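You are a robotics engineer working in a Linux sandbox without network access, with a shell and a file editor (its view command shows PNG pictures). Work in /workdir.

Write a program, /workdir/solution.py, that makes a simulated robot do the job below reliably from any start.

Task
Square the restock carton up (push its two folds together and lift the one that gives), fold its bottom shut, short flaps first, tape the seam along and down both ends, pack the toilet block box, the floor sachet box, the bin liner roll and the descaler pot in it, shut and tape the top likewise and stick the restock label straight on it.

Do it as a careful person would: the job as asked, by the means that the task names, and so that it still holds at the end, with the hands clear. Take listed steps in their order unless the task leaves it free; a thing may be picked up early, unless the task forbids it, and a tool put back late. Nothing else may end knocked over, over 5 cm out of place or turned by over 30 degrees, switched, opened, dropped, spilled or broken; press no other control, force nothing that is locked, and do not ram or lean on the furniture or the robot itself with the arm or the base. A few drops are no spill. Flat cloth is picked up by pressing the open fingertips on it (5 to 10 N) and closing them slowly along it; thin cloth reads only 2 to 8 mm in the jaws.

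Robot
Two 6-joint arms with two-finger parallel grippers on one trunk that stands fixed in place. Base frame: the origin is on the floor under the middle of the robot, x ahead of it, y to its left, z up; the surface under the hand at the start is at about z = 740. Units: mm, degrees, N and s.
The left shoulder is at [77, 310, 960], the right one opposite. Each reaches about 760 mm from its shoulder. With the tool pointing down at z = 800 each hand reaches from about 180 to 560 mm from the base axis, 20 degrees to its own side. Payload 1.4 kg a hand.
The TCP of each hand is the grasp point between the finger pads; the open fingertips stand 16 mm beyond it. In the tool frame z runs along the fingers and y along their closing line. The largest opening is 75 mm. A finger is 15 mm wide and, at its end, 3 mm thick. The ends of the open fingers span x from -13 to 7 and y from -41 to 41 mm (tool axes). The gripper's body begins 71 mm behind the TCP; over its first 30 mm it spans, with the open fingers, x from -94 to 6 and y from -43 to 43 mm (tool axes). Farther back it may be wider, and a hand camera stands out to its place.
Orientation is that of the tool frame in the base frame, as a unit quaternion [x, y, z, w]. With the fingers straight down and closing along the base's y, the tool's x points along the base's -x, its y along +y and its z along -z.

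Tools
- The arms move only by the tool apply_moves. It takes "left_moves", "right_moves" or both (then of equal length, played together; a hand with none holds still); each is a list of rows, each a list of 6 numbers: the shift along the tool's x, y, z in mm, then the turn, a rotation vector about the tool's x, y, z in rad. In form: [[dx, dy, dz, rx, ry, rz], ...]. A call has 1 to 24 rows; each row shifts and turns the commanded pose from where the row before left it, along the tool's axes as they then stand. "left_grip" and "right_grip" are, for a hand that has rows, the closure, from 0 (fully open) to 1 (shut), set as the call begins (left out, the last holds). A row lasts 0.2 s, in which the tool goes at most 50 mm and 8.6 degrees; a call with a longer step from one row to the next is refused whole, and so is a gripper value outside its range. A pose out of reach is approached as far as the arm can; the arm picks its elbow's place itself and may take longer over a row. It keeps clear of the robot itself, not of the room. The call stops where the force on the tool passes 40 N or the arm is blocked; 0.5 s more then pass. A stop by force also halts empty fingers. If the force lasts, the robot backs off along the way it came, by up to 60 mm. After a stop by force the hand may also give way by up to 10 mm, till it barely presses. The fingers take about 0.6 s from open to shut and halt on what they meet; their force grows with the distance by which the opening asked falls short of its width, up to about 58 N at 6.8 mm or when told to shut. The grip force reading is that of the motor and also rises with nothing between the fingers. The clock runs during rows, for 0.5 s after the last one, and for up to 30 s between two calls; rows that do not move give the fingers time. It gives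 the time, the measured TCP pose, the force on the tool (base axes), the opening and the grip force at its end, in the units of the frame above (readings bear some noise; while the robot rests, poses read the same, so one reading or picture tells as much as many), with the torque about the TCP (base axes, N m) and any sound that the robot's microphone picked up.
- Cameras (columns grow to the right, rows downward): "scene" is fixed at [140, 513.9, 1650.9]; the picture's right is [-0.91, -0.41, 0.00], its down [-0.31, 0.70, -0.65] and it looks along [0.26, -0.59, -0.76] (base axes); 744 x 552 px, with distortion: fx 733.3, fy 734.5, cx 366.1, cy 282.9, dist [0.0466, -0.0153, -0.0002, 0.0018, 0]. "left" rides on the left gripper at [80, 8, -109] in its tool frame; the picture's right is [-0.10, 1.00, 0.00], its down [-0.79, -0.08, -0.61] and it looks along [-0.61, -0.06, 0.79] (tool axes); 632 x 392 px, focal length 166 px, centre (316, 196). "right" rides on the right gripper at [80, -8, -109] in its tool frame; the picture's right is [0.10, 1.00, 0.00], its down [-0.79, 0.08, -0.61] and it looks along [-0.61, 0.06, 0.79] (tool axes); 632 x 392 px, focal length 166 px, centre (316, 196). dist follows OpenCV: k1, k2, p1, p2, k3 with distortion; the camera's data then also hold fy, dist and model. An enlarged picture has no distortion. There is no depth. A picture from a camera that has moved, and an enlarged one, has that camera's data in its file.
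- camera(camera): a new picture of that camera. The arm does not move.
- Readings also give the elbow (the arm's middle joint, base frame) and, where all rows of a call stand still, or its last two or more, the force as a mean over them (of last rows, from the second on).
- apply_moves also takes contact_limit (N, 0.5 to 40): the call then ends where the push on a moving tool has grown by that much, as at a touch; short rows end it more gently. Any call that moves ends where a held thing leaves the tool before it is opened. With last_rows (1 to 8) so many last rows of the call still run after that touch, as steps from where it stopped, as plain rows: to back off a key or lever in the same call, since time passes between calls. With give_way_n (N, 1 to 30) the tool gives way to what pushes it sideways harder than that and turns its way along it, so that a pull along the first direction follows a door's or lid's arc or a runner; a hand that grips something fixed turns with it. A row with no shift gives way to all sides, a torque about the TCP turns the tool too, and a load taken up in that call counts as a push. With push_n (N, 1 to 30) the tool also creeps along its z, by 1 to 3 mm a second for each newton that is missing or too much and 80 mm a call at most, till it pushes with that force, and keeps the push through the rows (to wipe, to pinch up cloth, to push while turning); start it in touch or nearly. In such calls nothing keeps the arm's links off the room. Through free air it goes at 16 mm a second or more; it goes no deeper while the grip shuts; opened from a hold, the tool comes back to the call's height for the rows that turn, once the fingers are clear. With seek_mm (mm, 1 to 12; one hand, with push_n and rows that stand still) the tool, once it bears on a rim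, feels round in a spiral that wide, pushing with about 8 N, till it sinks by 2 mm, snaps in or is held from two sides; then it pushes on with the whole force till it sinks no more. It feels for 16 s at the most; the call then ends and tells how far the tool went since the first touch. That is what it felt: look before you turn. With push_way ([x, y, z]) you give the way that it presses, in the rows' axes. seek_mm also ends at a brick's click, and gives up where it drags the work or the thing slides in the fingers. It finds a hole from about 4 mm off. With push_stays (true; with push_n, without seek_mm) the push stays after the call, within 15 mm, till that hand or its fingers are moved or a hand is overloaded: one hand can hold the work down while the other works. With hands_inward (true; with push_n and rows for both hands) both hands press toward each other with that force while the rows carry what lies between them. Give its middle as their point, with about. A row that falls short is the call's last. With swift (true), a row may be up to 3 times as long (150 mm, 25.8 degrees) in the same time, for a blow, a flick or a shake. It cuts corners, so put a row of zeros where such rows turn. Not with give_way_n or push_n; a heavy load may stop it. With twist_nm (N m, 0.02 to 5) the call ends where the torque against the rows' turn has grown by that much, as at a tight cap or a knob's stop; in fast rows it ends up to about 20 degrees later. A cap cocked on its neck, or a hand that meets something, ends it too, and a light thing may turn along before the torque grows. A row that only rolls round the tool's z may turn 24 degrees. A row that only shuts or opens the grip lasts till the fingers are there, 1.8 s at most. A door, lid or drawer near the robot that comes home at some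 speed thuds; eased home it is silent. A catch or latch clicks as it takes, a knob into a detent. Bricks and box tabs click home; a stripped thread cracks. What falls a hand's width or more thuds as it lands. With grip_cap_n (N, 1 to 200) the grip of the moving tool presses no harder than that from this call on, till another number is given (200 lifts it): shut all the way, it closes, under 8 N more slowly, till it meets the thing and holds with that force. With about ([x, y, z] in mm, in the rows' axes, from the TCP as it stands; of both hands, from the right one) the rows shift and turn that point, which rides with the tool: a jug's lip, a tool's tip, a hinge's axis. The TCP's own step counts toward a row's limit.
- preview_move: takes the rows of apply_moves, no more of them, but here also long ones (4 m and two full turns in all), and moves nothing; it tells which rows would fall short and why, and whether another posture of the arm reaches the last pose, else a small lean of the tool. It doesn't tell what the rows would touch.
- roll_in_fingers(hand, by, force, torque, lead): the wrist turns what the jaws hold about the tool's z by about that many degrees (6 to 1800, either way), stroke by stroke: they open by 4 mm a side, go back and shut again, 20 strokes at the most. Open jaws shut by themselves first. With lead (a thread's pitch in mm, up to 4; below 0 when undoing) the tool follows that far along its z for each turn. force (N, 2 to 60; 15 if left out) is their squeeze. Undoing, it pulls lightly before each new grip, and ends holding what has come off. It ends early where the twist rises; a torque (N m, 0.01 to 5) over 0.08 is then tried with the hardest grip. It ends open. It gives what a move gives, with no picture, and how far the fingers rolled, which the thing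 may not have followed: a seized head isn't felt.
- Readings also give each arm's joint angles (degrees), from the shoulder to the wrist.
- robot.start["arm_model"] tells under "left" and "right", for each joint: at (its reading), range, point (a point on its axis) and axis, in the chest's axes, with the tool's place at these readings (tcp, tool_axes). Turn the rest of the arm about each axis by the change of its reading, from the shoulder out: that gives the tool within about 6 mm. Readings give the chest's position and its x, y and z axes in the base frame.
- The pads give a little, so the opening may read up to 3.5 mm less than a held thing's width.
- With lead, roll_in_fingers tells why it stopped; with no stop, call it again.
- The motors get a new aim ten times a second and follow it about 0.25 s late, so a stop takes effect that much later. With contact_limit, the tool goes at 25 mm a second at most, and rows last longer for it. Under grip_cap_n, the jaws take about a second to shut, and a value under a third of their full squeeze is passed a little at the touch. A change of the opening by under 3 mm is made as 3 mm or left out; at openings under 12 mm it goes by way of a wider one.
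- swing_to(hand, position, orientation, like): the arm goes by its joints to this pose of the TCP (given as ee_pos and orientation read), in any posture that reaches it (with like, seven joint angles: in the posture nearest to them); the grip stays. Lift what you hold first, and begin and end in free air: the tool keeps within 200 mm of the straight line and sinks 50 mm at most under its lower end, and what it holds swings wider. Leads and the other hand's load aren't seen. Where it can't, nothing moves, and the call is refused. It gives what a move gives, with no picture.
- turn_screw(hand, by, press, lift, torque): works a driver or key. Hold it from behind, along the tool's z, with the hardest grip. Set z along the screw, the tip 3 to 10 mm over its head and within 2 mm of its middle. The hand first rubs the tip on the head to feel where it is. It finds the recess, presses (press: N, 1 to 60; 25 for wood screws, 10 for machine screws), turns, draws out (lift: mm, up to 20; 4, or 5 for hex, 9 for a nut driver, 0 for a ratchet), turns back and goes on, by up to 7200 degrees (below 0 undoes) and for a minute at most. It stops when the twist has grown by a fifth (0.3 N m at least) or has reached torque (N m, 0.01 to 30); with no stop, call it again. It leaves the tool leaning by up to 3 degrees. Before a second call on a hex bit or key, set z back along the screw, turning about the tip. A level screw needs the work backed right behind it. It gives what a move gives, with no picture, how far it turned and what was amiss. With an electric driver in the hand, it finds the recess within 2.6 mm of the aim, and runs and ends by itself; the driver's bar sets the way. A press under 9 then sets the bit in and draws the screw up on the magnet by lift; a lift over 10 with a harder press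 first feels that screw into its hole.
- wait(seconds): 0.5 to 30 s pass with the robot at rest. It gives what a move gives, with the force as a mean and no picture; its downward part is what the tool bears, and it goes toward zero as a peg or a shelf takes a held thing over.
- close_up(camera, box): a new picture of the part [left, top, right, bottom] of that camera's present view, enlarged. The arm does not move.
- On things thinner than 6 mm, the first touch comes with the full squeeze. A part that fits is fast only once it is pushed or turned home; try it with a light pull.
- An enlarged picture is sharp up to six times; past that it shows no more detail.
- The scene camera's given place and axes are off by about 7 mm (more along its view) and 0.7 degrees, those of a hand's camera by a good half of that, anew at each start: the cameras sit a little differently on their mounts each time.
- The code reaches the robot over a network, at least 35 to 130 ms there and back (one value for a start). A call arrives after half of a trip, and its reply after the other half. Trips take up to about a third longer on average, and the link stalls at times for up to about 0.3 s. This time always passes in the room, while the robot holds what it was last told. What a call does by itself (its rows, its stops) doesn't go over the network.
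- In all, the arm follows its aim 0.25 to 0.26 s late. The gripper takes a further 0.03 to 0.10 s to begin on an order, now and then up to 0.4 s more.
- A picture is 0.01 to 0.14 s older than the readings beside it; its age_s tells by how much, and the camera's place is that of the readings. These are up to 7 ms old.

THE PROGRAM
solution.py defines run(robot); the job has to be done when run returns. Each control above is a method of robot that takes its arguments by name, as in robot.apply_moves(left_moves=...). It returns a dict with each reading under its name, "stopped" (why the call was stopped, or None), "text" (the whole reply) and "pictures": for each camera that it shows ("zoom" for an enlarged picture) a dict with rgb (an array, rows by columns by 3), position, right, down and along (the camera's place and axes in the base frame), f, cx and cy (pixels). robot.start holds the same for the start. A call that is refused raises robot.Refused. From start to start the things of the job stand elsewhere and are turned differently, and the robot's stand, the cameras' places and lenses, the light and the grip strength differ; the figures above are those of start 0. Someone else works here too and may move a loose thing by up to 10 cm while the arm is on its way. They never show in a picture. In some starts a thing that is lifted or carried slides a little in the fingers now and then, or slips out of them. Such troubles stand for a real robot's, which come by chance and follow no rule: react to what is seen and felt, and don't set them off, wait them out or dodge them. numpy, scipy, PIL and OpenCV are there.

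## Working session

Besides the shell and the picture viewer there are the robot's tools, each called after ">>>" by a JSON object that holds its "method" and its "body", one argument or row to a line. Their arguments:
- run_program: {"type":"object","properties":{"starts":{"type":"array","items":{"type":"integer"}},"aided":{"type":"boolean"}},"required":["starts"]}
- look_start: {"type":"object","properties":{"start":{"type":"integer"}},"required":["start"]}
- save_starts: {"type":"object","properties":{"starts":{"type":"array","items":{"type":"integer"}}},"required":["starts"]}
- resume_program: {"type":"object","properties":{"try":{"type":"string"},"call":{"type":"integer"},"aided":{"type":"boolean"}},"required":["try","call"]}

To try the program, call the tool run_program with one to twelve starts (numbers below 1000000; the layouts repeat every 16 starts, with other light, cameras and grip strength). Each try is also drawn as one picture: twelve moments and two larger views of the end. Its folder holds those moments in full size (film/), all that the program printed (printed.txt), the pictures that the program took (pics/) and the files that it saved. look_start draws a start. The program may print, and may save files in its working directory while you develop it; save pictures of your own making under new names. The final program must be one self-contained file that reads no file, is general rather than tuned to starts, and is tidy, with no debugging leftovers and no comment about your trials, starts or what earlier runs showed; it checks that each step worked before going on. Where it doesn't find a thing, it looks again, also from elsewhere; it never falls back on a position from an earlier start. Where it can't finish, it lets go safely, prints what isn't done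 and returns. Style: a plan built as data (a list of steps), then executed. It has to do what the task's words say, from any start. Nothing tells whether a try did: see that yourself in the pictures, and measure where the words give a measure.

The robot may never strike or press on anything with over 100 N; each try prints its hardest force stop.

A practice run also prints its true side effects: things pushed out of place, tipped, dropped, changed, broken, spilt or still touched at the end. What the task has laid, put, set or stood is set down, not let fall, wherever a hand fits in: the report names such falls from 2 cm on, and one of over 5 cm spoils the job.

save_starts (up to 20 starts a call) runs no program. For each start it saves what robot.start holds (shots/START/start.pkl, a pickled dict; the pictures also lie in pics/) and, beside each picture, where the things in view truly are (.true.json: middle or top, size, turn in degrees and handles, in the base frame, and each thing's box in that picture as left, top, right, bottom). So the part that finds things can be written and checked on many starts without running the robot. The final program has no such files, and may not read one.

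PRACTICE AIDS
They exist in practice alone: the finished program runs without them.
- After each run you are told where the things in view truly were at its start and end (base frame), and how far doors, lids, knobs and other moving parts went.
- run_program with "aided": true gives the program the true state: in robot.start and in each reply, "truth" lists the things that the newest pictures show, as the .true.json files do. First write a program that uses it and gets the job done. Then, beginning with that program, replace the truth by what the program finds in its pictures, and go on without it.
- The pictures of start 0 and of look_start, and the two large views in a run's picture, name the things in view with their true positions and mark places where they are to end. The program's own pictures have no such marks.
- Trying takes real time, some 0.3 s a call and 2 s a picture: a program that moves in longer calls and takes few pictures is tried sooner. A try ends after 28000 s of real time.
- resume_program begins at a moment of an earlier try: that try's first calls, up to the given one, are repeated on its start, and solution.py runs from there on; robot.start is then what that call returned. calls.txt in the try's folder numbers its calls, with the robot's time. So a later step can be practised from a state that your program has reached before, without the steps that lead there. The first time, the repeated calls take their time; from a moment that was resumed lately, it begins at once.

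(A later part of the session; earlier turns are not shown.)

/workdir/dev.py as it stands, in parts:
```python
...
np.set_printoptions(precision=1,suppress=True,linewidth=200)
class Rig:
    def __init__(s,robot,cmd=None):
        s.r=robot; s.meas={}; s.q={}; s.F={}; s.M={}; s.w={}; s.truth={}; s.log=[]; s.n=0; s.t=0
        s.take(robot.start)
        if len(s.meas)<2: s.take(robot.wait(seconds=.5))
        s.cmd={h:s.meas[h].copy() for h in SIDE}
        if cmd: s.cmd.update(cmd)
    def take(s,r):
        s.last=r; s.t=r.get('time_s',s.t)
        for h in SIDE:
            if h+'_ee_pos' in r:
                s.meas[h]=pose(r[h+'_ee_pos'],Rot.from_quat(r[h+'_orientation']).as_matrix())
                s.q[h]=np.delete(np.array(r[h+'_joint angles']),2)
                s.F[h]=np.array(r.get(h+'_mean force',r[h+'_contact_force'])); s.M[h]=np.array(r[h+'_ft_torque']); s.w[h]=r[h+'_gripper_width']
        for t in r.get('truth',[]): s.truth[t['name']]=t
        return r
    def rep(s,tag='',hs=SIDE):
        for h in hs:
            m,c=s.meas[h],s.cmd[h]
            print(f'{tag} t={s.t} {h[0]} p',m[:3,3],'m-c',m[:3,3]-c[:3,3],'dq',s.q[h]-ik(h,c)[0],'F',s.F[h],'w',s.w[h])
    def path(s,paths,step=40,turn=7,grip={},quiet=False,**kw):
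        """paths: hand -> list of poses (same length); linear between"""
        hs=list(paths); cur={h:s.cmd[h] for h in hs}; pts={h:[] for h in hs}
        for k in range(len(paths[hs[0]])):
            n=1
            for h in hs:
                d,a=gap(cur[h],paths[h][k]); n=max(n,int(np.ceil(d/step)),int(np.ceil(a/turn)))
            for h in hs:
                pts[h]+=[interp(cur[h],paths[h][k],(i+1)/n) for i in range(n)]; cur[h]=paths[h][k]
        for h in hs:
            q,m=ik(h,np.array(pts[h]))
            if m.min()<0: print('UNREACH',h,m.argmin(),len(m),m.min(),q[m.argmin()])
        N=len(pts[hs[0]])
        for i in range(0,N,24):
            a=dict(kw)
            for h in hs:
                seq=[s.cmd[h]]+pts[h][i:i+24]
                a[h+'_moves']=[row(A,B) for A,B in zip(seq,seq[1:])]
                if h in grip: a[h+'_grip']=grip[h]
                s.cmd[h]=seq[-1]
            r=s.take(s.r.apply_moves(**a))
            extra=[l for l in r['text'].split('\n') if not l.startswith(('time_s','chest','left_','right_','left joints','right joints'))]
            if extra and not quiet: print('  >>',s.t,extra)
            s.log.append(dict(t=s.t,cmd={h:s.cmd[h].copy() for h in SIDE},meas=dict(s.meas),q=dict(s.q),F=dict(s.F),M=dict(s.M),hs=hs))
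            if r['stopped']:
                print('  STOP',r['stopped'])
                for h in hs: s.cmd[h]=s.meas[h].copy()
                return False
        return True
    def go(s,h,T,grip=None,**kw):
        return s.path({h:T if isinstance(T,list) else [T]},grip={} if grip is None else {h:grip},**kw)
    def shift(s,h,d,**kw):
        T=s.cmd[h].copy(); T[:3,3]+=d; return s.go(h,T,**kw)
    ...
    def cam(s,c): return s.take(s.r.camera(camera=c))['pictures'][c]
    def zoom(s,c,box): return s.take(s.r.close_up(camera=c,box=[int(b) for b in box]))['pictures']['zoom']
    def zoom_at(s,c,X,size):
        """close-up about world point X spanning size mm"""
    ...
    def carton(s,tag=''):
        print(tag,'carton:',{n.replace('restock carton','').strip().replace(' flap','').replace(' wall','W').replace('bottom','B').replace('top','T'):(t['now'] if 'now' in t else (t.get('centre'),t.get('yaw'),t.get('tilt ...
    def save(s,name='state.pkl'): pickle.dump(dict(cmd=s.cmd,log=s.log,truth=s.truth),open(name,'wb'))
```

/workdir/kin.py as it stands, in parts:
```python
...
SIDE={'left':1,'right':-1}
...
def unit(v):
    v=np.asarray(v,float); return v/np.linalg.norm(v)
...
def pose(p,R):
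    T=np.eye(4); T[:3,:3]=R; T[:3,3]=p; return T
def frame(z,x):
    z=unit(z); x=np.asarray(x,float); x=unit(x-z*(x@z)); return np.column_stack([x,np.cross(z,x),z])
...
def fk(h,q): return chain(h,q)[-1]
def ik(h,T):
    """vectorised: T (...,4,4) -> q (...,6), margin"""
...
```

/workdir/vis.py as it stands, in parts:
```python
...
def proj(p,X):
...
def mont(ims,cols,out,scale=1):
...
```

View /workdir/v/a.png

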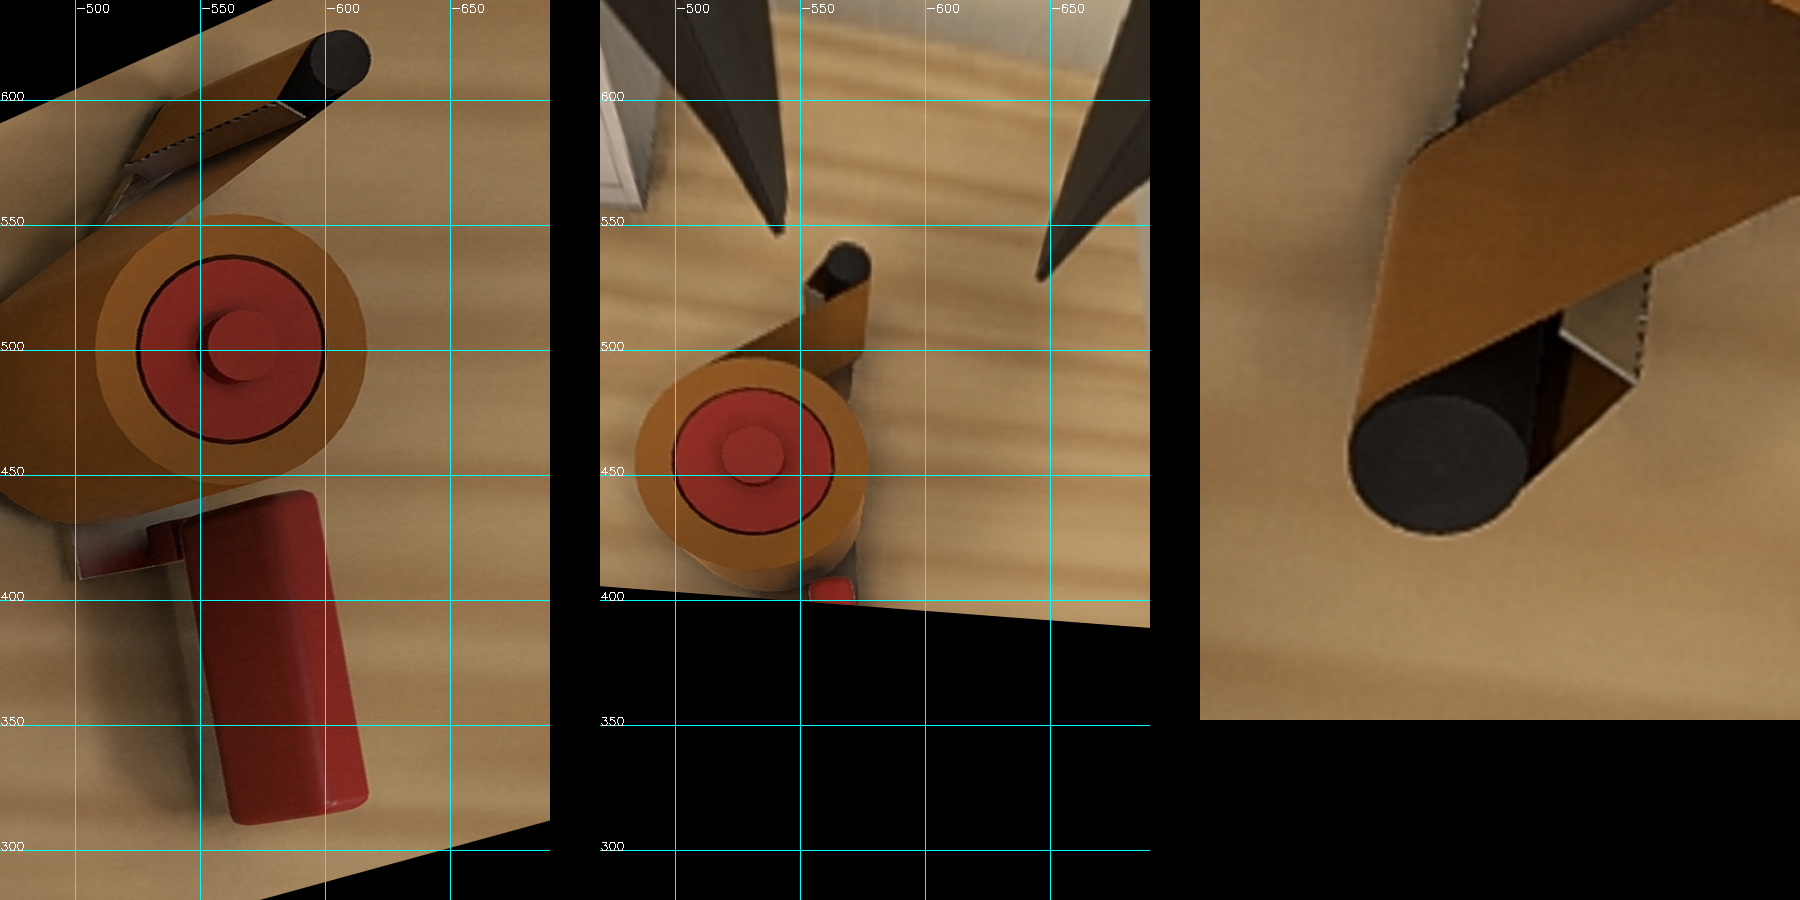

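```bash
cd /workdir
python3 - <<'E'
s=open('dev.py').read()
s=s.replace("class Rig:","import builtins\ndef print(*a):\n    with open('log.txt','a') as f: builtins.print(*a,file=f)\nclass Rig:")
s=s.replace("'left joints','right joints')","'left joints','right joints','stops so far')")
s=s.replace("""                print('  STOP',r['stopped'])
                for h in hs""","""                for h in hs""")
s=s.replace("""        s.last=r;""","""        s.n+=1; s.last=r;""").replace("s.n=0","s.n=-1").replace("f'{tag} t={s.t}","f'{tag} #{s.n} t={s.t}")
s+='''    def settle(s,h,T,n=2):
        for i in range(n):
            C=s.cmd[h].copy(); m=s.meas[h]; C[:3,3]+=T[:3,3]-m[:3,3]; C[:3,:3]=T[:3,:3]@m[:3,:3].T@C[:3,:3]
            s.go(h,C)
def tip(p,R): return pose(np.asarray(p,float)-R@[-3,0,16],R)
def tipof(T): return T[:3,3]+T[:3,:3]@[-3,0,16]
'''
open('dev.py','w').write(s)
E
cat > last.sh <<'E'
#!/bin/bash
# show log of the newest run and montage its zooms
d=$(ls -d /workdir/runs/* | tail -1); echo $d; cat $d/log.txt 2>/dev/null | cut -c1-${W:-260}; tail -5 $d/printed.txt
cd /workdir; python3 - "$d" "$@" <<'P'
import sys,glob
from vis import *
fs=sorted(glob.glob(sys.argv[1]+'/pics/*zoom.png'))
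a=sys.argv[2:]
cols=int(a[0]) if a else 4; sc=float(a[1]) if len(a)>1 else .6
if len(a)>2: fs=fs[-int(a[2]):]
if fs:
    ims=[]
    for f in fs:
        i=np.array(Image.open(f).convert('RGB')); cv2.putText(i,f.split('/')[-1][:3],(5,30),0,1,(0,255,255),2); ims.append(i)
    mont(ims,cols,'v/a.png',sc)
P
E
chmod +x last.sh
cat > solution.py <<'E'
import sys; sys.path.insert(0,'/workdir')
from dev import *
def run(robot):
    g=Rig(robot); C=np.array([420,-170,820.])
    RL=frame([0.25,-.55,-.8],[-1,0,0]); RR=frame([0.1,.55,-.8],[-1,0,0])
    g.path({'left':[tip([400,20,900],RL),tip([420,5,780],RL)],'right':[tip([400,-450,900],RR),tip([420,-445,780],RR)]},grip={'left':1,'right':1})
    g.rep('pre')
    for h in SIDE:
        g.shift(h,[0,0,-60],contact_limit=6,step=10); g.rep('touch',[h]); print(tipof(g.meas[h]),tipof(g.cmd[h]))
    g.zoom_at('scene',C,600)
    z={h:tipof(g.meas[h])[2] for h in SIDE}
    g.path({'left':[tip([420,-15,z['left']],RL)],'right':[tip([420,-420,z['right']+1],RR)]},step=8); g.rep('in'); g.zoom_at('scene',C,600); g.carton()
    g.path({'right':[tip([420,-405,z['right']+3],RR)]},step=5); g.rep('in2'); g.zoom_at('scene',C,600); g.carton()
    for a0,a1 in ((2,20),(20,45),(45,70),(70,90),(90,110)):
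        g.go('right',[tip([420,-255-155*np.cos(np.radians(a)),z['right']+155*np.sin(np.radians(a))],RR) for a in np.linspace(a0,a1,7)[1:]])
        g.rep(f'arc{a1}'); g.zoom_at('scene',C,600); g.carton()
    g.shift('right',[0,-120,40],step=15);g.zoom_at('scene',C,600); g.carton()
    g.r.wait(seconds=5);g.zoom_at('scene',C,600); g.carton()
    g.save()
E
```

```text
(no output)
```

>>> {"method": "run_program", "body": {
  "starts": [0],
  "aided": true
}}

```text
start 0: the program ran to its end; ended at 29 s after 22 calls; force stops 0; side effects: none; picture: runs/005_start0/film.png
truly, at the start (base frame, mm): restock carton middle [420.0, -135.0, 742.0], turned -90.0 degrees; toilet block box middle [415.0, 100.0, 760.0], turned 28.0 degrees; restock carton inside top [375.0, -135.0, 828.0], turned -90.0 degrees; floor sachet box middle [458.0, 237.0, 758.0], turned 58.0 degrees; bin liner roll middle [613.0, -26.0, 758.0], turned -118.0 degrees; descaler pot middle [323.0, 236.0, 760.0], turned -176.0 degrees; restock label middle [595.0, 115.0, 815.0], turned -90.0 degrees; restock carton back bottom flap middle [326.0, -305.0, 752.0], turned to 0.0 degrees (shut 90.0, open 0.0); red tape gun middle [449.0, -571.0, 769.0], turned 10.0 degrees; restock carton back wall middle [420.0, -305.0, 752.0], turned to 178.0 degrees (shut 90.0, open 0.0); restock carton back top flap middle [514.0, -305.0, 752.0], turned to 0.0 degrees (shut 90.0, open 0.0); restock carton front bottom flap middle [326.0, -135.0, 742.0], turned to 0.0 degrees (shut 90.0, open 0.0)
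truly, at the end (base frame, mm): restock carton middle [421.0, -128.0, 742.0], turned -91.0 degrees; toilet block box middle [415.0, 100.0, 760.0], turned 28.0 degrees; restock carton inside top [376.0, -128.0, 828.0], turned -91.0 degrees; floor sachet box middle [458.0, 237.0, 758.0], turned 58.0 degrees; bin liner roll middle [613.0, -26.0, 758.0], turned -118.0 degrees; descaler pot middle [323.0, 236.0, 760.0], turned -176.0 degrees; restock label middle [595.0, 115.0, 815.0], turned -90.0 degrees; restock carton left wall middle [421.0, -93.0, 749.0], turned to 2.0 degrees (shut 90.0, open 0.0); restock carton left bottom flap middle [331.0, -92.0, 749.0], turned to 0.0 degrees (shut 90.0, open 0.0); restock carton left top flap middle [511.0, -94.0, 749.0], turned to 0.0 degrees (shut 90.0, open 0.0); restock carton front bottom flap middle [327.0, -127.0, 742.0], turned to 0.0 degrees (shut 90.0, open 0.0); restock carton front top flap middle [515.0, -130.0, 742.0], turned to 0.0 degrees (shut 90.0, open 0.0); restock carton back wall middle [419.0, -298.0, 752.0], turned to 178.0 degrees (shut 90.0, open 0.0); restock carton back bottom flap middle [325.0, -297.0, 752.0], turned to 0.0 degrees (shut 90.0, open 0.0); restock carton back top flap middle [513.0, -299.0, 752.0], turned to 0.0 degrees (shut 90.0, open 0.0); label feeder middle [621.0, 115.0, 777.0], turned -90.0 degrees
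truly, parts that move: restock carton back bottom flap turns from 90 (shut) to 0 (open) degrees: 0 at the start, 0 to 0 on the way, 0 at the end; restock carton back wall turns from 90 (shut) to 0 (open) degrees: 178 at the start, 178 to 178 on the way, 178 at the end; restock carton back top flap turns from 90 (shut) to 0 (open) degrees: 0 at the start, 0 to 0 on the way, 0 at the end; restock carton front bottom flap turns from 90 (shut) to 0 (open) degrees: 0 at the start, 0 to 0 on the way, 0 at the end; restock carton left wall turns from 90 (shut) to 0 (open) degrees: 2 at the start, 2 to 2 on the way, 2 at the end; restock carton left bottom flap turns from 90 (shut) to 0 (open) degrees: 0 at the start, 0 to 0 on the way, 0 at the end; restock carton left top flap turns from 90 (shut) to 0 (open) degrees: 0 at the start, 0 to 0 on the way, 0 at the end; restock carton front top flap turns from 90 (shut) to 0 (open) degrees: 0 at the start, 0 to 0 on the way, 0 at the end
```

```bash
cd /workdir; ./last.sh
```

```text
/workdir/runs/005_start0
UNREACH right 11 16 -0.7081993721141941 [-35.2  46.7  60.9  88.7  58.7 -37.9]
pre #1 t=3.9 l p [415.8  13.5 799.3] m-c [2.7 0.1 7.1] dq [-0.1 -1.1  0.   0.4  0.3 -0.2] F [ 0.7 -0.4  2.5] w 0.0
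pre #1 t=3.9 r p [ 416.3 -457.8  798.2] m-c [ 0.9 -4.   5.3] dq [-0.1 -0.7 -0.5  0.4  0.7 -0.3] F [-1.6  0.1  1.8] w 0.0
  >> 6.5 ["stopped in row 5 (left hand): the force on the tool changed by as much as was asked; the commanded pose now lies on the row's line, as far along as the tool got"]
touch #2 t=6.5 l p [418.2  11.  759.9] m-c [0. 0. 0.] dq [ 0.   0.   0.   0.1 -0.1 -0. ] F [ 0.1  0.6 -1.3] w 0.0
[425.4   2.5 748.1] [425.4   2.5 748.1]
  >> 8.7 ["stopped in row 4 (right hand): the force on the tool changed by as much as was asked; the commanded pose now lies on the row's line, as far along as the tool got"]
touch #3 t=8.7 r p [ 417.4 -460.3  770.3] m-c [0. 0. 0.] dq [-0.  -0.   0.  -0.1 -0.   0. ] F [ 0.7 -0.1 -0.6] w 0.0
[ 422.1 -451.7  757.3] [ 422.1 -451.7  757.3]
in #5 t=10.1 l p [414.2  -5.5 763.7] m-c [1.1 1.1 3.5] dq [-0.2 -0.7  0.4 -0.3 -0.4 -0.5] F [-4.3  3.8  2.9] w 0.0
in #5 t=10.1 r p [ 413.  -431.6  768.4] m-c [-2.4 -2.8 -2.8] dq [-0.2  0.2  0.1 -0.1  0.7 -0.3] F [ 4.6 -5.  -1.5] w 0.0
 carton: {'': ([420.0, -135.0, 742.0], -90.0, 0), 'back B': 0.0, 'backW': 178.0, 'back T': 0.0, 'front B': 0.0, 'leftW': 2.0, 'left B': 0.0, 'left T': 0.0, 'front T': 0.0}
in2 #7 t=11.5 l p [414.4  -5.6 764. ] m-c [1.3 1.  3.8] dq [-0.2 -0.7  0.4 -0.3 -0.4 -0.4] F [-3.4  2.3  1.6] w 0.0
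in2 #7 t=11.5 r p [ 413.5 -419.3  769.9] m-c [-1.9 -5.5 -3.3] dq [-0.5  0.4 -0.3  0.1  0.9 -0.7] F [ 6.4 -5.2 -1.5] w 0.0
 carton: {'': ([421.0, -129.0, 742.0], -91.0, 0), 'back B': 0.0, 'backW': 178.0, 'back T': 0.0, 'front B': 0.0, 'leftW': 2.0, 'left B': 0.0, 'left T': 0.0, 'front T': 0.0}
arc20 #9 t=13.3 l p [414.4  -5.7 764. ] m-c [1.3 0.9 3.8] dq [-0.2 -0.7  0.4 -0.3 -0.4 -0.4] F [-3.3  3.2  0.9] w 0.0
arc20 #9 t=13.3 r p [ 411.3 -412.1  816.7] m-c [-4.1 -2.6 -6.5] dq [-0.3  0.6  0.6 -0.5  0.7 -0.5] F [-0.8 -0.2 -1.8] w 0.0
 carton: {'': ([421.0, -128.0, 742.0], -91.0, 0), 'back B': 0.0, 'backW': 178.0, 'back T': 0.0, 'front B': 0.0, 'leftW': 2.0, 'left B': 0.0, 'left T': 0.0, 'front T': 0.0}
arc45 #11 t=15.2 l p [414.4  -5.9 764. ] m-c [1.3 0.7 3.8] dq [-0.2 -0.7  0.4 -0.3 -0.4 -0.4] F [-2.1  2.2  1.7] w 0.0
arc45 #11 t=15.2 r p [ 416.7 -377.6  876.4] m-c [ 1.3 -4.2 -3.4] dq [-0.3  0.4 -0.3 -0.4  0.5 -0.5] F [-0.5 -0.6 -0.3] w 0.0
 carton: {'': ([421.0, -128.0, 742.0], -91.0, 0), 'back B': 0.0, 'backW': 178.0, 'back T': 0.0, 'front B': 0.0, 'leftW': 2.0, 'left B': 0.0, 'left T': 0.0, 'front T': 0.0}
arc70 #13 t=17.0 l p [414.5  -6.  764. ] m-c [1.4 0.6 3.8] dq [-0.2 -0.7  0.4 -0.3 -0.4 -0.4] F [-3.1  1.9  0.8] w 0.0
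arc70 #13 t=17.0 r p [ 415.2 -320.6  913.3] m-c [-0.2 -3.7 -2.5] dq [-0.3  0.5 -0.3  0.2  0.6 -0.5] F [ 6.7 -4.5  0.3] w 0.0
 carton: {'': ([421.0, -128.0, 742.0], -91.0, 0), 'back B': 0.0, 'backW': 178.0, 'back T': 0.0, 'front B': 0.0, 'leftW': 2.0, 'left B': 0.0, 'left T': 0.0, 'front T': 0.0}
arc90 #15 t=18.8 l p [414.5  -6.1 764.2] m-c [1.4 0.5 4. ] dq [-0.2 -0.6  0.3 -0.3 -0.4 -0.4] F [-2.6  2.9  1.6] w 0.0
arc90 #15 t=18.8 r p [ 414.9 -268.2  923.1] m-c [-0.5 -4.4 -2.1] dq [-0.4  0.2 -0.1  0.3  0.7 -0.6] F [ 4.8 -2.3  0.3] w 0.0
 carton: {'': ([421.0, -128.0, 742.0], -91.0, 0), 'back B': 0.0, 'backW': 178.0, 'back T': 0.0, 'front B': 0.0, 'leftW': 2.0, 'left B': 0.0, 'left T': 0.0, 'front T': 0.0}
arc110 #17 t=20.6 l p [414.5  -6.2 764.2] m-c [1.4 0.4 4. ] dq [-0.2 -0.6  0.3 -0.3 -0.4 -0.4] F [-2.4  2.4  0.5] w 0.0
arc110 #17 t=20.6 r p [ 415.9 -213.   914.2] m-c [ 0.5 -2.2 -1.6] dq [-0.2  0.4 -0.2  0.2  0.1 -0.5] F [ 4.6 -0.8 -0.6] w 0.0
 carton: {'': ([421.0, -128.0, 742.0], -91.0, 0), 'back B': 0.0, 'backW': 178.0, 'back T': 0.0, 'front B': 0.0, 'leftW': 2.0, 'left B': 0.0, 'left T': 0.0, 'front T': 0.0}
 carton: {'': ([421.0, -128.0, 742.0], -91.0, 0), 'back B': 0.0, 'backW': 178.0, 'back T': 0.0, 'front B': 0.0, 'leftW': 2.0, 'left B': 0.0, 'left T': 0.0, 'front T': 0.0}
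 carton: {'': ([421.0, -128.0, 742.0], -91.0, 0), 'back B': 0.0, 'backW': 178.0, 'back T': 0.0, 'front B': 0.0, 'leftW': 2.0, 'left B': 0.0, 'left T': 0.0, 'front T': 0.0}
```

View /workdir/v/a.png

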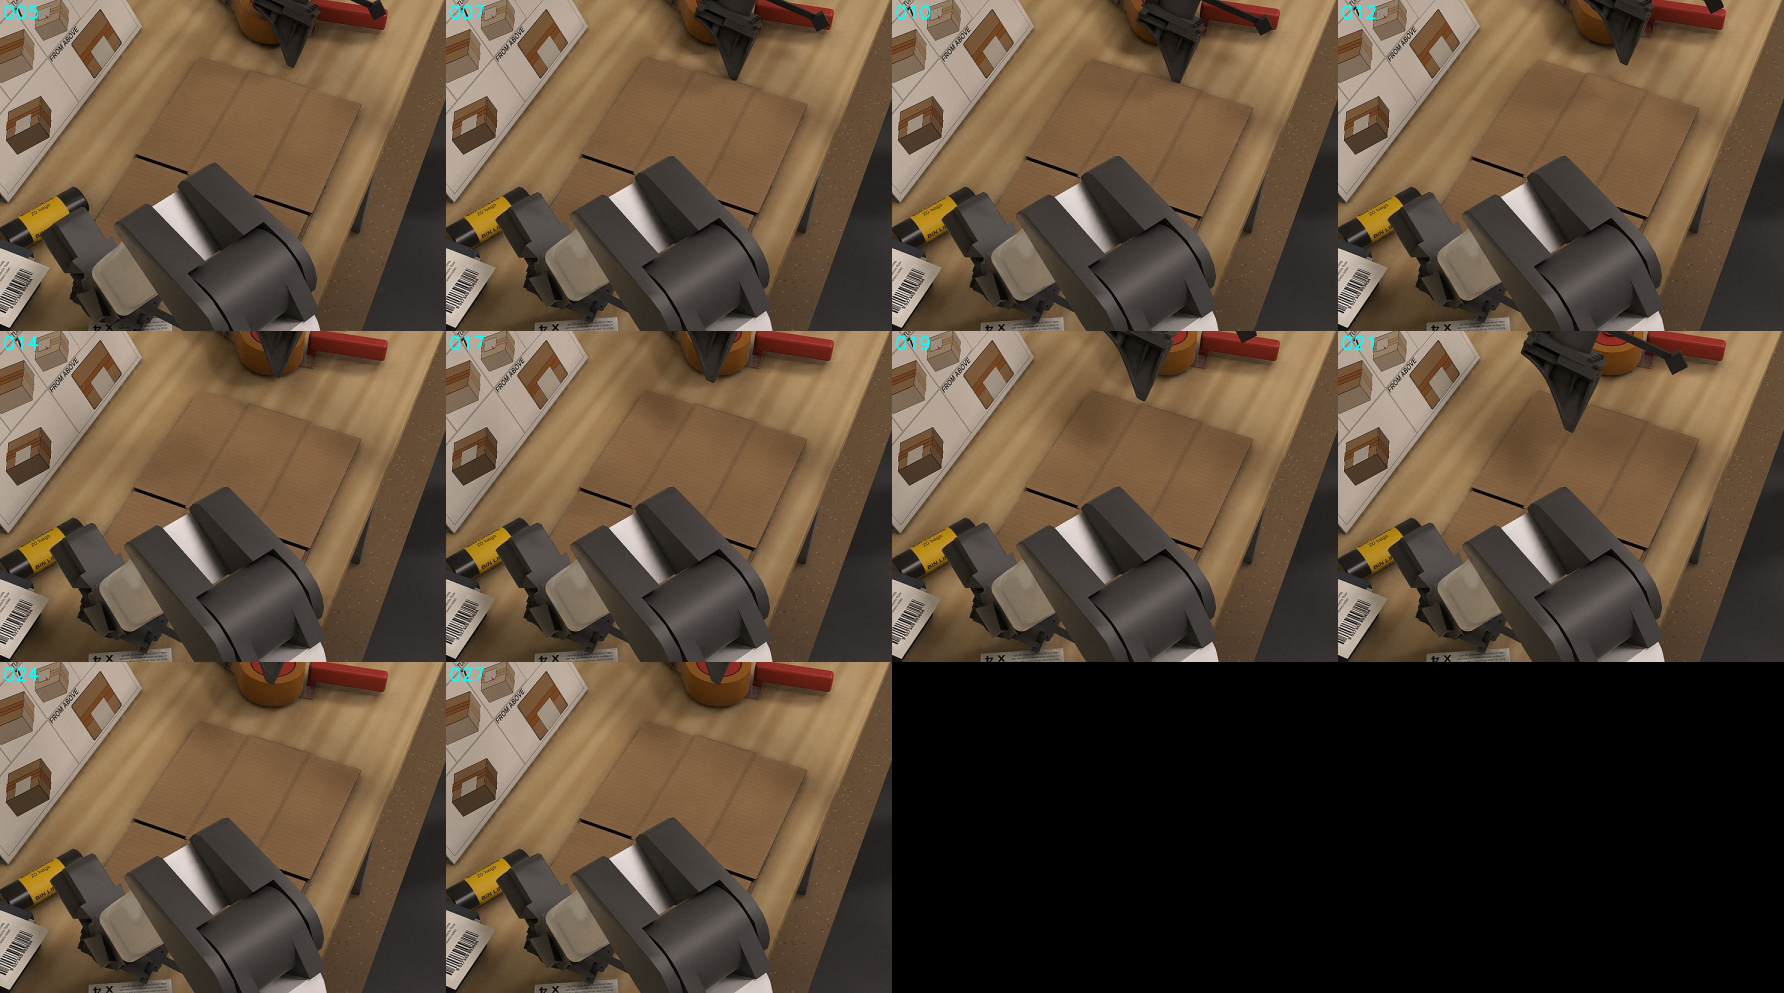

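```bash
cd /workdir; cat >> dev.py <<'E'
def jpath(h,A,B,n=12):
    qa,qb=ik(h,A)[0],ik(h,B)[0]
    return [fk(h,qa+(qb-qa)*t) for t in np.linspace(0,1,n+1)[1:-1]]+[B]
E
cat > solution.py <<'E'
import sys; sys.path.insert(0,'/workdir')
from dev import *
def run(robot):
    g=Rig(robot); rng=np.random.default_rng(1); data=[]
    park={'left':fk('left',[-60,0,95,80,90,0]),'right':fk('right',[-60,0,95,80,90,0])}
    for h in SIDE: g.go(h,jpath(h,g.cmd[h],park[h]))
    data.append(('scene',None,None,g.cam('scene'),None))
    for X in ([700,-300,850],[450,100,760],[420,-220,750],[450,-560,760]): data.append(('scene',None,None,g.zoom_at('scene',X,560),None))
    for h in SIDE:
        k=0
        while k<26:
            q=np.array([rng.uniform(-10,65),rng.uniform(-10,70),rng.uniform(30,130),rng.uniform(0,85),rng.uniform(55,125),rng.uniform(-70,70)])
            T=fk(h,q); p=T[:3,3]; cam=p+T[:3,:3]@[80,0,-109]; look=T[:3,:3]@[-.61,0,.79]
            if not(260<p[0]<500 and 890<p[2]<1050 and cam[2]>880 and cam[0]>230 and T[2,2]<-.3 and look[2]<-.15 and look[0]>.1): continue
            P=jpath(h,g.cmd[h],T)
            if min(t[2,3] for t in P)<880 or max(t[0,3] for t in P)>540: continue
            g.go(h,P+[T,T],step=45,turn=8); k+=1
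            a=g.cam(h); b=g.zoom(h,[158,50,474,246])
            data.append((h,g.q[h].copy(),g.meas[h].copy(),a,b,ik(h,g.cmd[h])[0]))
        g.go(h,jpath(h,g.cmd[h],park[h]))
    pickle.dump((data,g.truth),open('calib.pkl','wb'))
E
```

```text
(no output)
```

>>> {"method": "run_program", "body": {
  "starts": [0,16],
  "aided": true
}}

```text
start 0: the program ran to its end; ended at 224 s after 174 calls; force stops 0; side effects: none; picture: runs/006_start0/film.png
truly, at the start (base frame, mm): restock carton middle [420.0, -135.0, 742.0], turned -90.0 degrees; toilet block box middle [415.0, 100.0, 760.0], turned 28.0 degrees; restock carton inside top [375.0, -135.0, 828.0], turned -90.0 degrees; floor sachet box middle [458.0, 237.0, 758.0], turned 58.0 degrees; bin liner roll middle [613.0, -26.0, 758.0], turned -118.0 degrees; descaler pot middle [323.0, 236.0, 760.0], turned -176.0 degrees; restock label middle [595.0, 115.0, 815.0], turned -90.0 degrees; restock carton back bottom flap middle [326.0, -305.0, 752.0], turned to 0.0 degrees (shut 90.0, open 0.0); red tape gun middle [449.0, -571.0, 769.0], turned 10.0 degrees; restock carton back wall middle [420.0, -305.0, 752.0], turned to 178.0 degrees (shut 90.0, open 0.0); restock carton back top flap middle [514.0, -305.0, 752.0], turned to 0.0 degrees (shut 90.0, open 0.0); restock carton front bottom flap middle [326.0, -135.0, 742.0], turned to 0.0 degrees (shut 90.0, open 0.0)
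truly, at the end (base frame, mm): restock carton middle [420.0, -135.0, 742.0], turned -90.0 degrees; toilet block box middle [415.0, 100.0, 760.0], turned 28.0 degrees; restock carton inside top [375.0, -135.0, 828.0], turned -90.0 degrees; floor sachet box middle [458.0, 237.0, 758.0], turned 58.0 degrees; bin liner roll middle [613.0, -26.0, 758.0], turned -118.0 degrees; descaler pot middle [323.0, 236.0, 760.0], turned -176.0 degrees; restock label middle [595.0, 115.0, 815.0], turned -90.0 degrees; restock carton back bottom flap middle [326.0, -305.0, 752.0], turned to 0.0 degrees (shut 90.0, open 0.0); red tape gun middle [449.0, -571.0, 769.0], turned 10.0 degrees; restock carton back wall middle [420.0, -305.0, 752.0], turned to 178.0 degrees (shut 90.0, open 0.0)
truly, parts that move: restock carton back bottom flap turns from 90 (shut) to 0 (open) degrees: 0 at the start, 0 to 0 on the way, 0 at the end; restock carton back wall turns from 90 (shut) to 0 (open) degrees: 178 at the start, 178 to 178 on the way, 178 at the end; restock carton back top flap turns from 90 (shut) to 0 (open) degrees: 0 at the start, 0 to 0 on the way, 0 at the end; restock carton front bottom flap turns from 90 (shut) to 0 (open) degrees: 0 at the start, 0 to 0 on the way, 0 at the end; restock carton left bottom flap turns from 90 (shut) to 0 (open) degrees: 0 at the start, 0 to 0 on the way, 0 at the end; restock carton left wall turns from 90 (shut) to 0 (open) degrees: 2 at the start, 2 to 2 on the way, 2 at the end; restock carton left top flap turns from 90 (shut) to 0 (open) degrees: 0 at the start, 0 to 0 on the way, 0 at the end; restock carton front top flap turns from 90 (shut) to 0 (open) degrees: 0 at the start, 0 to 0 on the way, 0 at the end

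start 16: the program ran to its end; ended at 243 s after 174 calls; force stops 0; side effects: none; picture: runs/006_start16/film.png
truly, at the start (base frame, mm): restock carton middle [420.0, -135.0, 742.0], turned -90.0 degrees; toilet block box middle [415.0, 100.0, 760.0], turned 28.0 degrees; restock carton inside top [375.0, -135.0, 828.0], turned -90.0 degrees; floor sachet box middle [458.0, 237.0, 758.0], turned 58.0 degrees; bin liner roll middle [613.0, -26.0, 758.0], turned -118.0 degrees; descaler pot middle [323.0, 236.0, 760.0], turned -176.0 degrees; restock label middle [595.0, 115.0, 815.0], turned -90.0 degrees; restock carton left bottom flap middle [330.0, -100.0, 749.0], turned to 0.0 degrees (shut 90.0, open 0.0); restock carton front bottom flap middle [326.0, -135.0, 742.0], turned to 0.0 degrees (shut 90.0, open 0.0); restock carton left wall middle [420.0, -100.0, 749.0], turned to 2.0 degrees (shut 90.0, open 0.0); restock carton back bottom flap middle [326.0, -305.0, 752.0], turned to 0.0 degrees (shut 90.0, open 0.0); restock carton back wall middle [420.0, -305.0, 752.0], turned to 178.0 degrees (shut 90.0, open 0.0); restock carton right bottom flap middle [330.0, -340.0, 745.0], turned to -0.0 degrees (shut 90.0, open 0.0); restock carton left top flap middle [510.0, -100.0, 749.0], turned to 0.0 degrees (shut 90.0, open 0.0); restock carton front top flap middle [514.0, -135.0, 742.0], turned to 0.0 degrees (shut 90.0, open 0.0); restock carton right wall middle [420.0, -340.0, 745.0], turned to 2.0 degrees (shut 90.0, open 0.0)
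truly, at the end (base frame, mm): restock carton middle [420.0, -135.0, 742.0], turned -90.0 degrees; toilet block box middle [415.0, 100.0, 760.0], turned 28.0 degrees; restock carton inside top [375.0, -135.0, 828.0], turned -90.0 degrees; floor sachet box middle [458.0, 237.0, 758.0], turned 58.0 degrees; bin liner roll middle [613.0, -26.0, 758.0], turned -118.0 degrees; descaler pot middle [323.0, 236.0, 760.0], turned -176.0 degrees; restock label middle [595.0, 115.0, 815.0], turned -90.0 degrees; restock carton right bottom flap middle [330.0, -340.0, 745.0], turned to -0.0 degrees (shut 90.0, open 0.0); restock carton back bottom flap middle [326.0, -305.0, 752.0], turned to 0.0 degrees (shut 90.0, open 0.0); red tape gun middle [449.0, -571.0, 769.0], turned 10.0 degrees; restock carton right wall middle [420.0, -340.0, 745.0], turned to 2.0 degrees (shut 90.0, open 0.0); restock carton back wall middle [420.0, -305.0, 752.0], turned to 178.0 degrees (shut 90.0, open 0.0); tip board middle [-60.0, 765.0, 749.0], turned 0.0 degrees
truly, parts that move: restock carton left bottom flap turns from 90 (shut) to 0 (open) degrees: 0 at the start, 0 to 0 on the way, 0 at the end; restock carton front bottom flap turns from 90 (shut) to 0 (open) degrees: 0 at the start, 0 to 0 on the way, 0 at the end; restock carton left wall turns from 90 (shut) to 0 (open) degrees: 2 at the start, 2 to 2 on the way, 2 at the end; restock carton back bottom flap turns from 90 (shut) to 0 (open) degrees: 0 at the start, 0 to 0 on the way, 0 at the end; restock carton back wall turns from 90 (shut) to 0 (open) degrees: 178 at the start, 178 to 178 on the way, 178 at the end; restock carton right bottom flap turns from 90 (shut) to 0 (open) degrees: -0 at the start, -0 to -0 on the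 way, -0 at the end; restock carton left top flap turns from 90 (shut) to 0 (open) degrees: 0 at the start, 0 to 0 on the way, 0 at the end; restock carton front top flap turns from 90 (shut) to 0 (open) degrees: 0 at the start, 0 to 0 on the way, 0 at the end
```

```bash
cd /workdir; ls runs; cat runs/00[67]*/log.txt; python3 -c "
from vis import *
import glob
d,t=pickle.load(open(glob.glob('runs/006*')[0]+'/calib.pkl','rb'))
mont([x[3]['rgb'] for x in d[5::6]]+[x[4]['rgb'] for x in d[5::18]],4,'v/a.png',.7)
"
```

```text
002_start0
003_start0
004_start0
005_start0
006_start0
006_start16cat: 'runs/00[67]*/log.txt': No such file or directory
```

View /workdir/v/a.png

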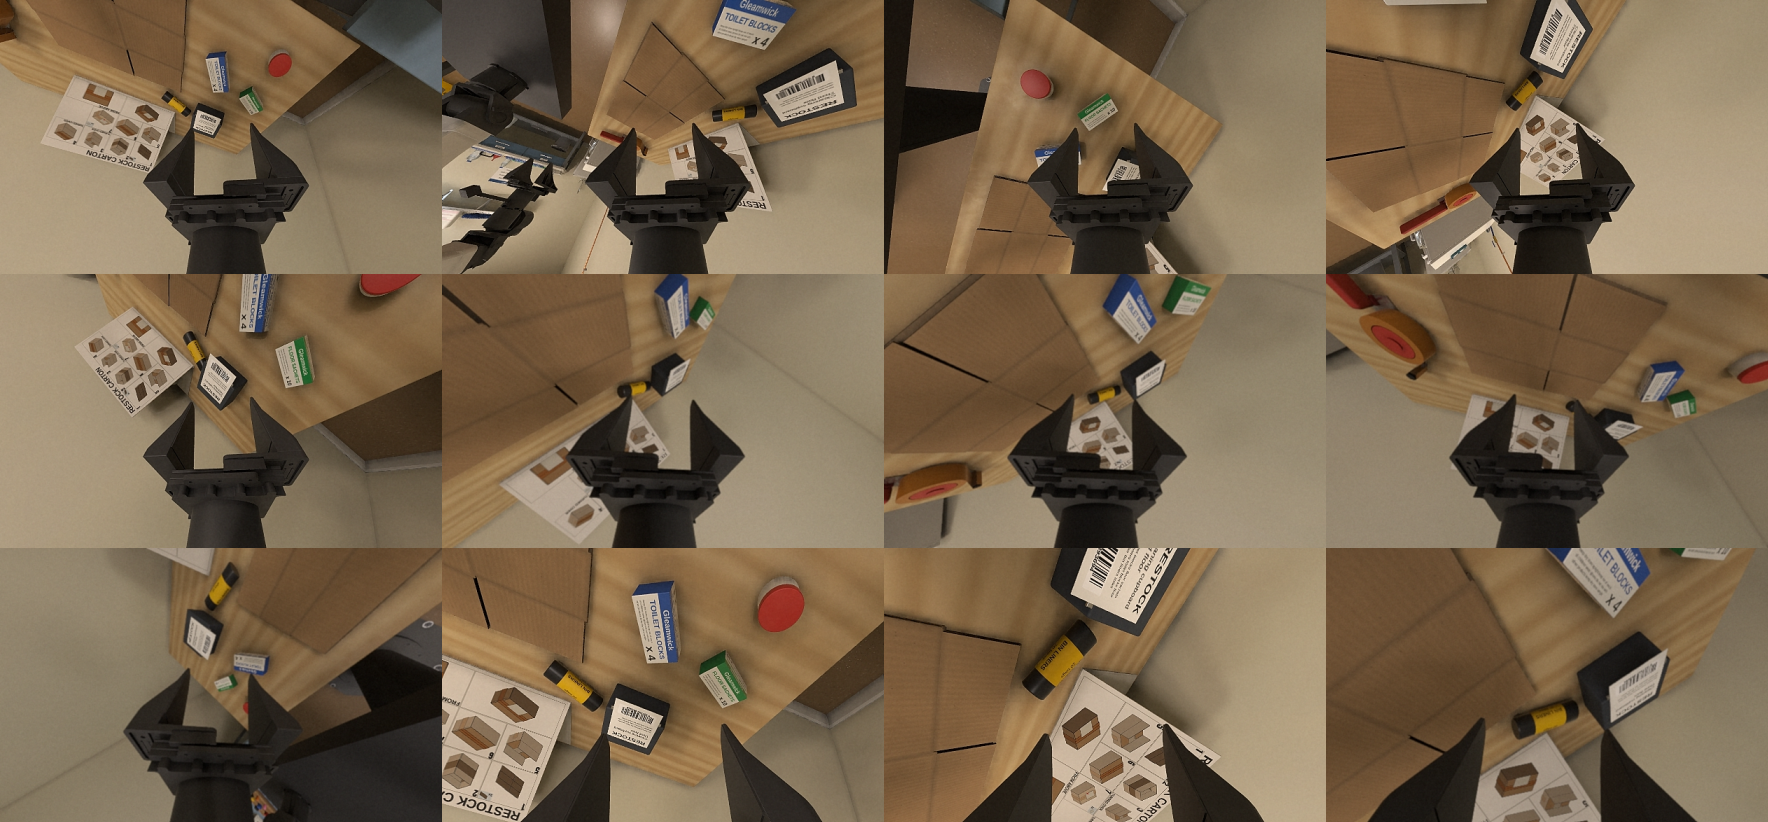

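```bash
cd /workdir; cat > sfm.py <<'E'
import sys,time
from vis import *
from kin import *
from scipy.optimize import least_squares
import scipy.sparse as sp
np.set_printoptions(precision=2,suppress=True,linewidth=200)
def rays(p,uv):
    x=(uv[:,0]-p['cx'])/p['f']; y=(uv[:,1]-p['cy'])/p.get('fy',p['f'])
    return np.stack([x,y,np.ones_like(x)],-1)
def camR(p):
    U,_,V=np.linalg.svd(np.column_stack([p['right'],p['down'],p['along']])); return U@V
def grip_mask(p):
    h,w=p['rgb'].shape[:2]
    u,v=np.meshgrid(np.arange(w),np.arange(h))
    U=(u-p['cx'])/p['f']*166+316; V=(v-p['cy'])/p['f']*166+196
    g=cv2.cvtColor(p['rgb'],cv2.COLOR_RGB2GRAY)
    m=((abs(U-316)<135)&(V>160)&(cv2.blur(g,(3,3))<70)).astype(np.uint8)
    n,l=cv2.connectedComponents(m)
    keep=np.unique(l[(V>min(270,V.max()-3))&(m>0)])
    m=np.isin(l,keep)&(m>0)|((abs(U-316)<125)&(V>285))
    return cv2.dilate(m.astype(np.uint8),np.ones((9,9),np.uint8))==0
sift=cv2.SIFT_create(contrastThreshold=.02)
def feats(p,O,A,B,na,nb,res,hand):
    X=O+res*(np.arange(na)[None,:,None]*A+np.arange(nb)[:,None,None]*B)
    uv=np.nan_to_num(proj(p,X),nan=-10).astype(np.float32)
    g=cv2.cvtColor(p['rgb'],cv2.COLOR_RGB2GRAY)
    m=grip_mask(p).astype(np.uint8) if hand else np.ones_like(g)
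    im=cv2.remap(g,uv[...,0],uv[...,1],cv2.INTER_CUBIC); m=cv2.erode(cv2.remap(m,uv[...,0],uv[...,1],cv2.INTER_NEAREST),np.ones((9,9),np.uint8))
    k,d=sift.detectAndCompute(im,m)
    if not k: return np.zeros((0,2)),np.zeros((0,3)),np.zeros((0,128),np.float32)
    pt=np.array([a.pt for a in k]); W=O+res*(pt[:,:1]*A+pt[:,1:]*B)
    d=np.sqrt(d/d.sum(1,keepdims=True))
    return proj(p,W),W,d.astype(np.float32)
def build(path):
    data,truth=pickle.load(open(path,'rb'))
    views=[]
    planes=[(np.array([850,400,770.]),np.array([0,-1,0.]),np.array([-1,0,0.]),900,500,1.2),(np.array([900,50,1080.]),np.array([0,-1,0.]),unit([-.55,0,-.83]),560,400,1.2)]
    for k,x in enumerate(data):
        if k==0: continue
        for p in (x[3],x[4]):
            if p is None: continue
            views.append(dict(k=k if x[0]!='scene' else 0,p=p,F=[feats(p,*pl,x[0]!='scene') for pl in planes]))
    par={}
    def find(a):
        while par.setdefault(a,a)!=a: par[a]=par[par[a]]; a=par[a]
        return a
    for i,a in enumerate(views):
        for j,b in enumerate(views[:i]):
            for n in range(2):
                (ua,Wa,da),(ub,Wb,db)=a['F'][n],b['F'][n]
                if len(da)<5 or len(db)<5: continue
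                S=da@db.T; S[np.linalg.norm(Wa[:,None]-Wb[None],axis=-1)>160]=0
                o=np.argsort(-S,1)[:,:2]; r=np.arange(len(S)); d=np.sqrt(np.maximum(2-2*S[r[:,None],o],0))
                ok=(d[:,0]<.72*d[:,1])&(S.argmax(0)[o[:,0]]==r)
                ia,ib=r[ok],o[ok,0]
                while len(ia)>=7:
                    H,m=cv2.findHomography(ua[ia],ub[ib],cv2.RANSAC,2.)
                    if H is None or m.sum()<7: break
                    m=m.ravel()>0
                    for x,y in zip(ia[m],ib[m]): par[find((i,n,x))]=find((j,n,y))
                    ia,ib=ia[~m],ib[~m]
    tr={}
    for a in list(par): tr.setdefault(find(a),[]).append(a)
    obs=[];X=[]
    for t in tr.values():
        if len({views[i]['k'] for i,_,_ in t})<4: continue
        for i,n,x in t:
            p=views[i]['p']; obs.append((views[i]['k'],len(X),*rays(p,views[i]['F'][n][0][x:x+1])[0,:2],p['f']))
        X.append(np.median([views[i]['F'][n][1][x] for i,n,x in t],0))
    return [(x[0],x[1],x[2],camR(x[3]),x[3]['position'],x[5] if len(x)>5 else None) for x in data],np.array(obs),np.array(X)
if __name__=='__main__':
    for s in sys.argv[1:]:
        t=time.time(); r=build(f'runs/{s}/calib.pkl'); pickle.dump(r,open(f'runs/{s}/tracks.pkl','wb'))
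        print(len(r[1]),len(r[2]),np.bincount(r[1][:,0].astype(int)),time.time()-t)
E
python3 sfm.py 006_start0 006_start16; ls -la --time-style=full-iso runs/006_start0/solution.py runs/006_start*/calib.pkl runs/006_start16/solution.py
```

```text
34813 2370 [ 415    0    0    0    0 1197  498  855  221  350  182  529  768  594   38  300 1088  120  242  484  575 1044  615  960  747  518  621  615  773 1553  920  742 1238  844  470  557  677 1210  784
  551  359  677  689  148  506  161  792  692  615  351  243 1134 1177  510  436 1197 1231] 97.89972376823425
34980 2456 [1215    0    0    0    0 1361  606  888  227  365  144  615  780  800   32  240 1270   78  392  558  601 1084  817  921 1015  720  541  620  845 1559 1021  560 1171  629  481  465  558 1163  710
  503  274  554  519   99  336  113  657  567  636  240  183 1080 1077  483  365 1169 1073] 102.93106579780579
-rw-r--r-- 1 agent agent 83516800 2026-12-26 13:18:40.128927892 +0000 runs/006_start0/calib.pkl
-rw-r--r-- 1 agent agent     1286 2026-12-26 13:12:33.127931496 +0000 runs/006_start0/solution.py
-rw-r--r-- 1 agent agent 83517595 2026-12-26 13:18:58.628928464 +0000 runs/006_start16/calib.pkl
-rw-r--r-- 1 agent agent     1286 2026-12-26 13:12:28.408328754 +0000 runs/006_start16/solution.py
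```

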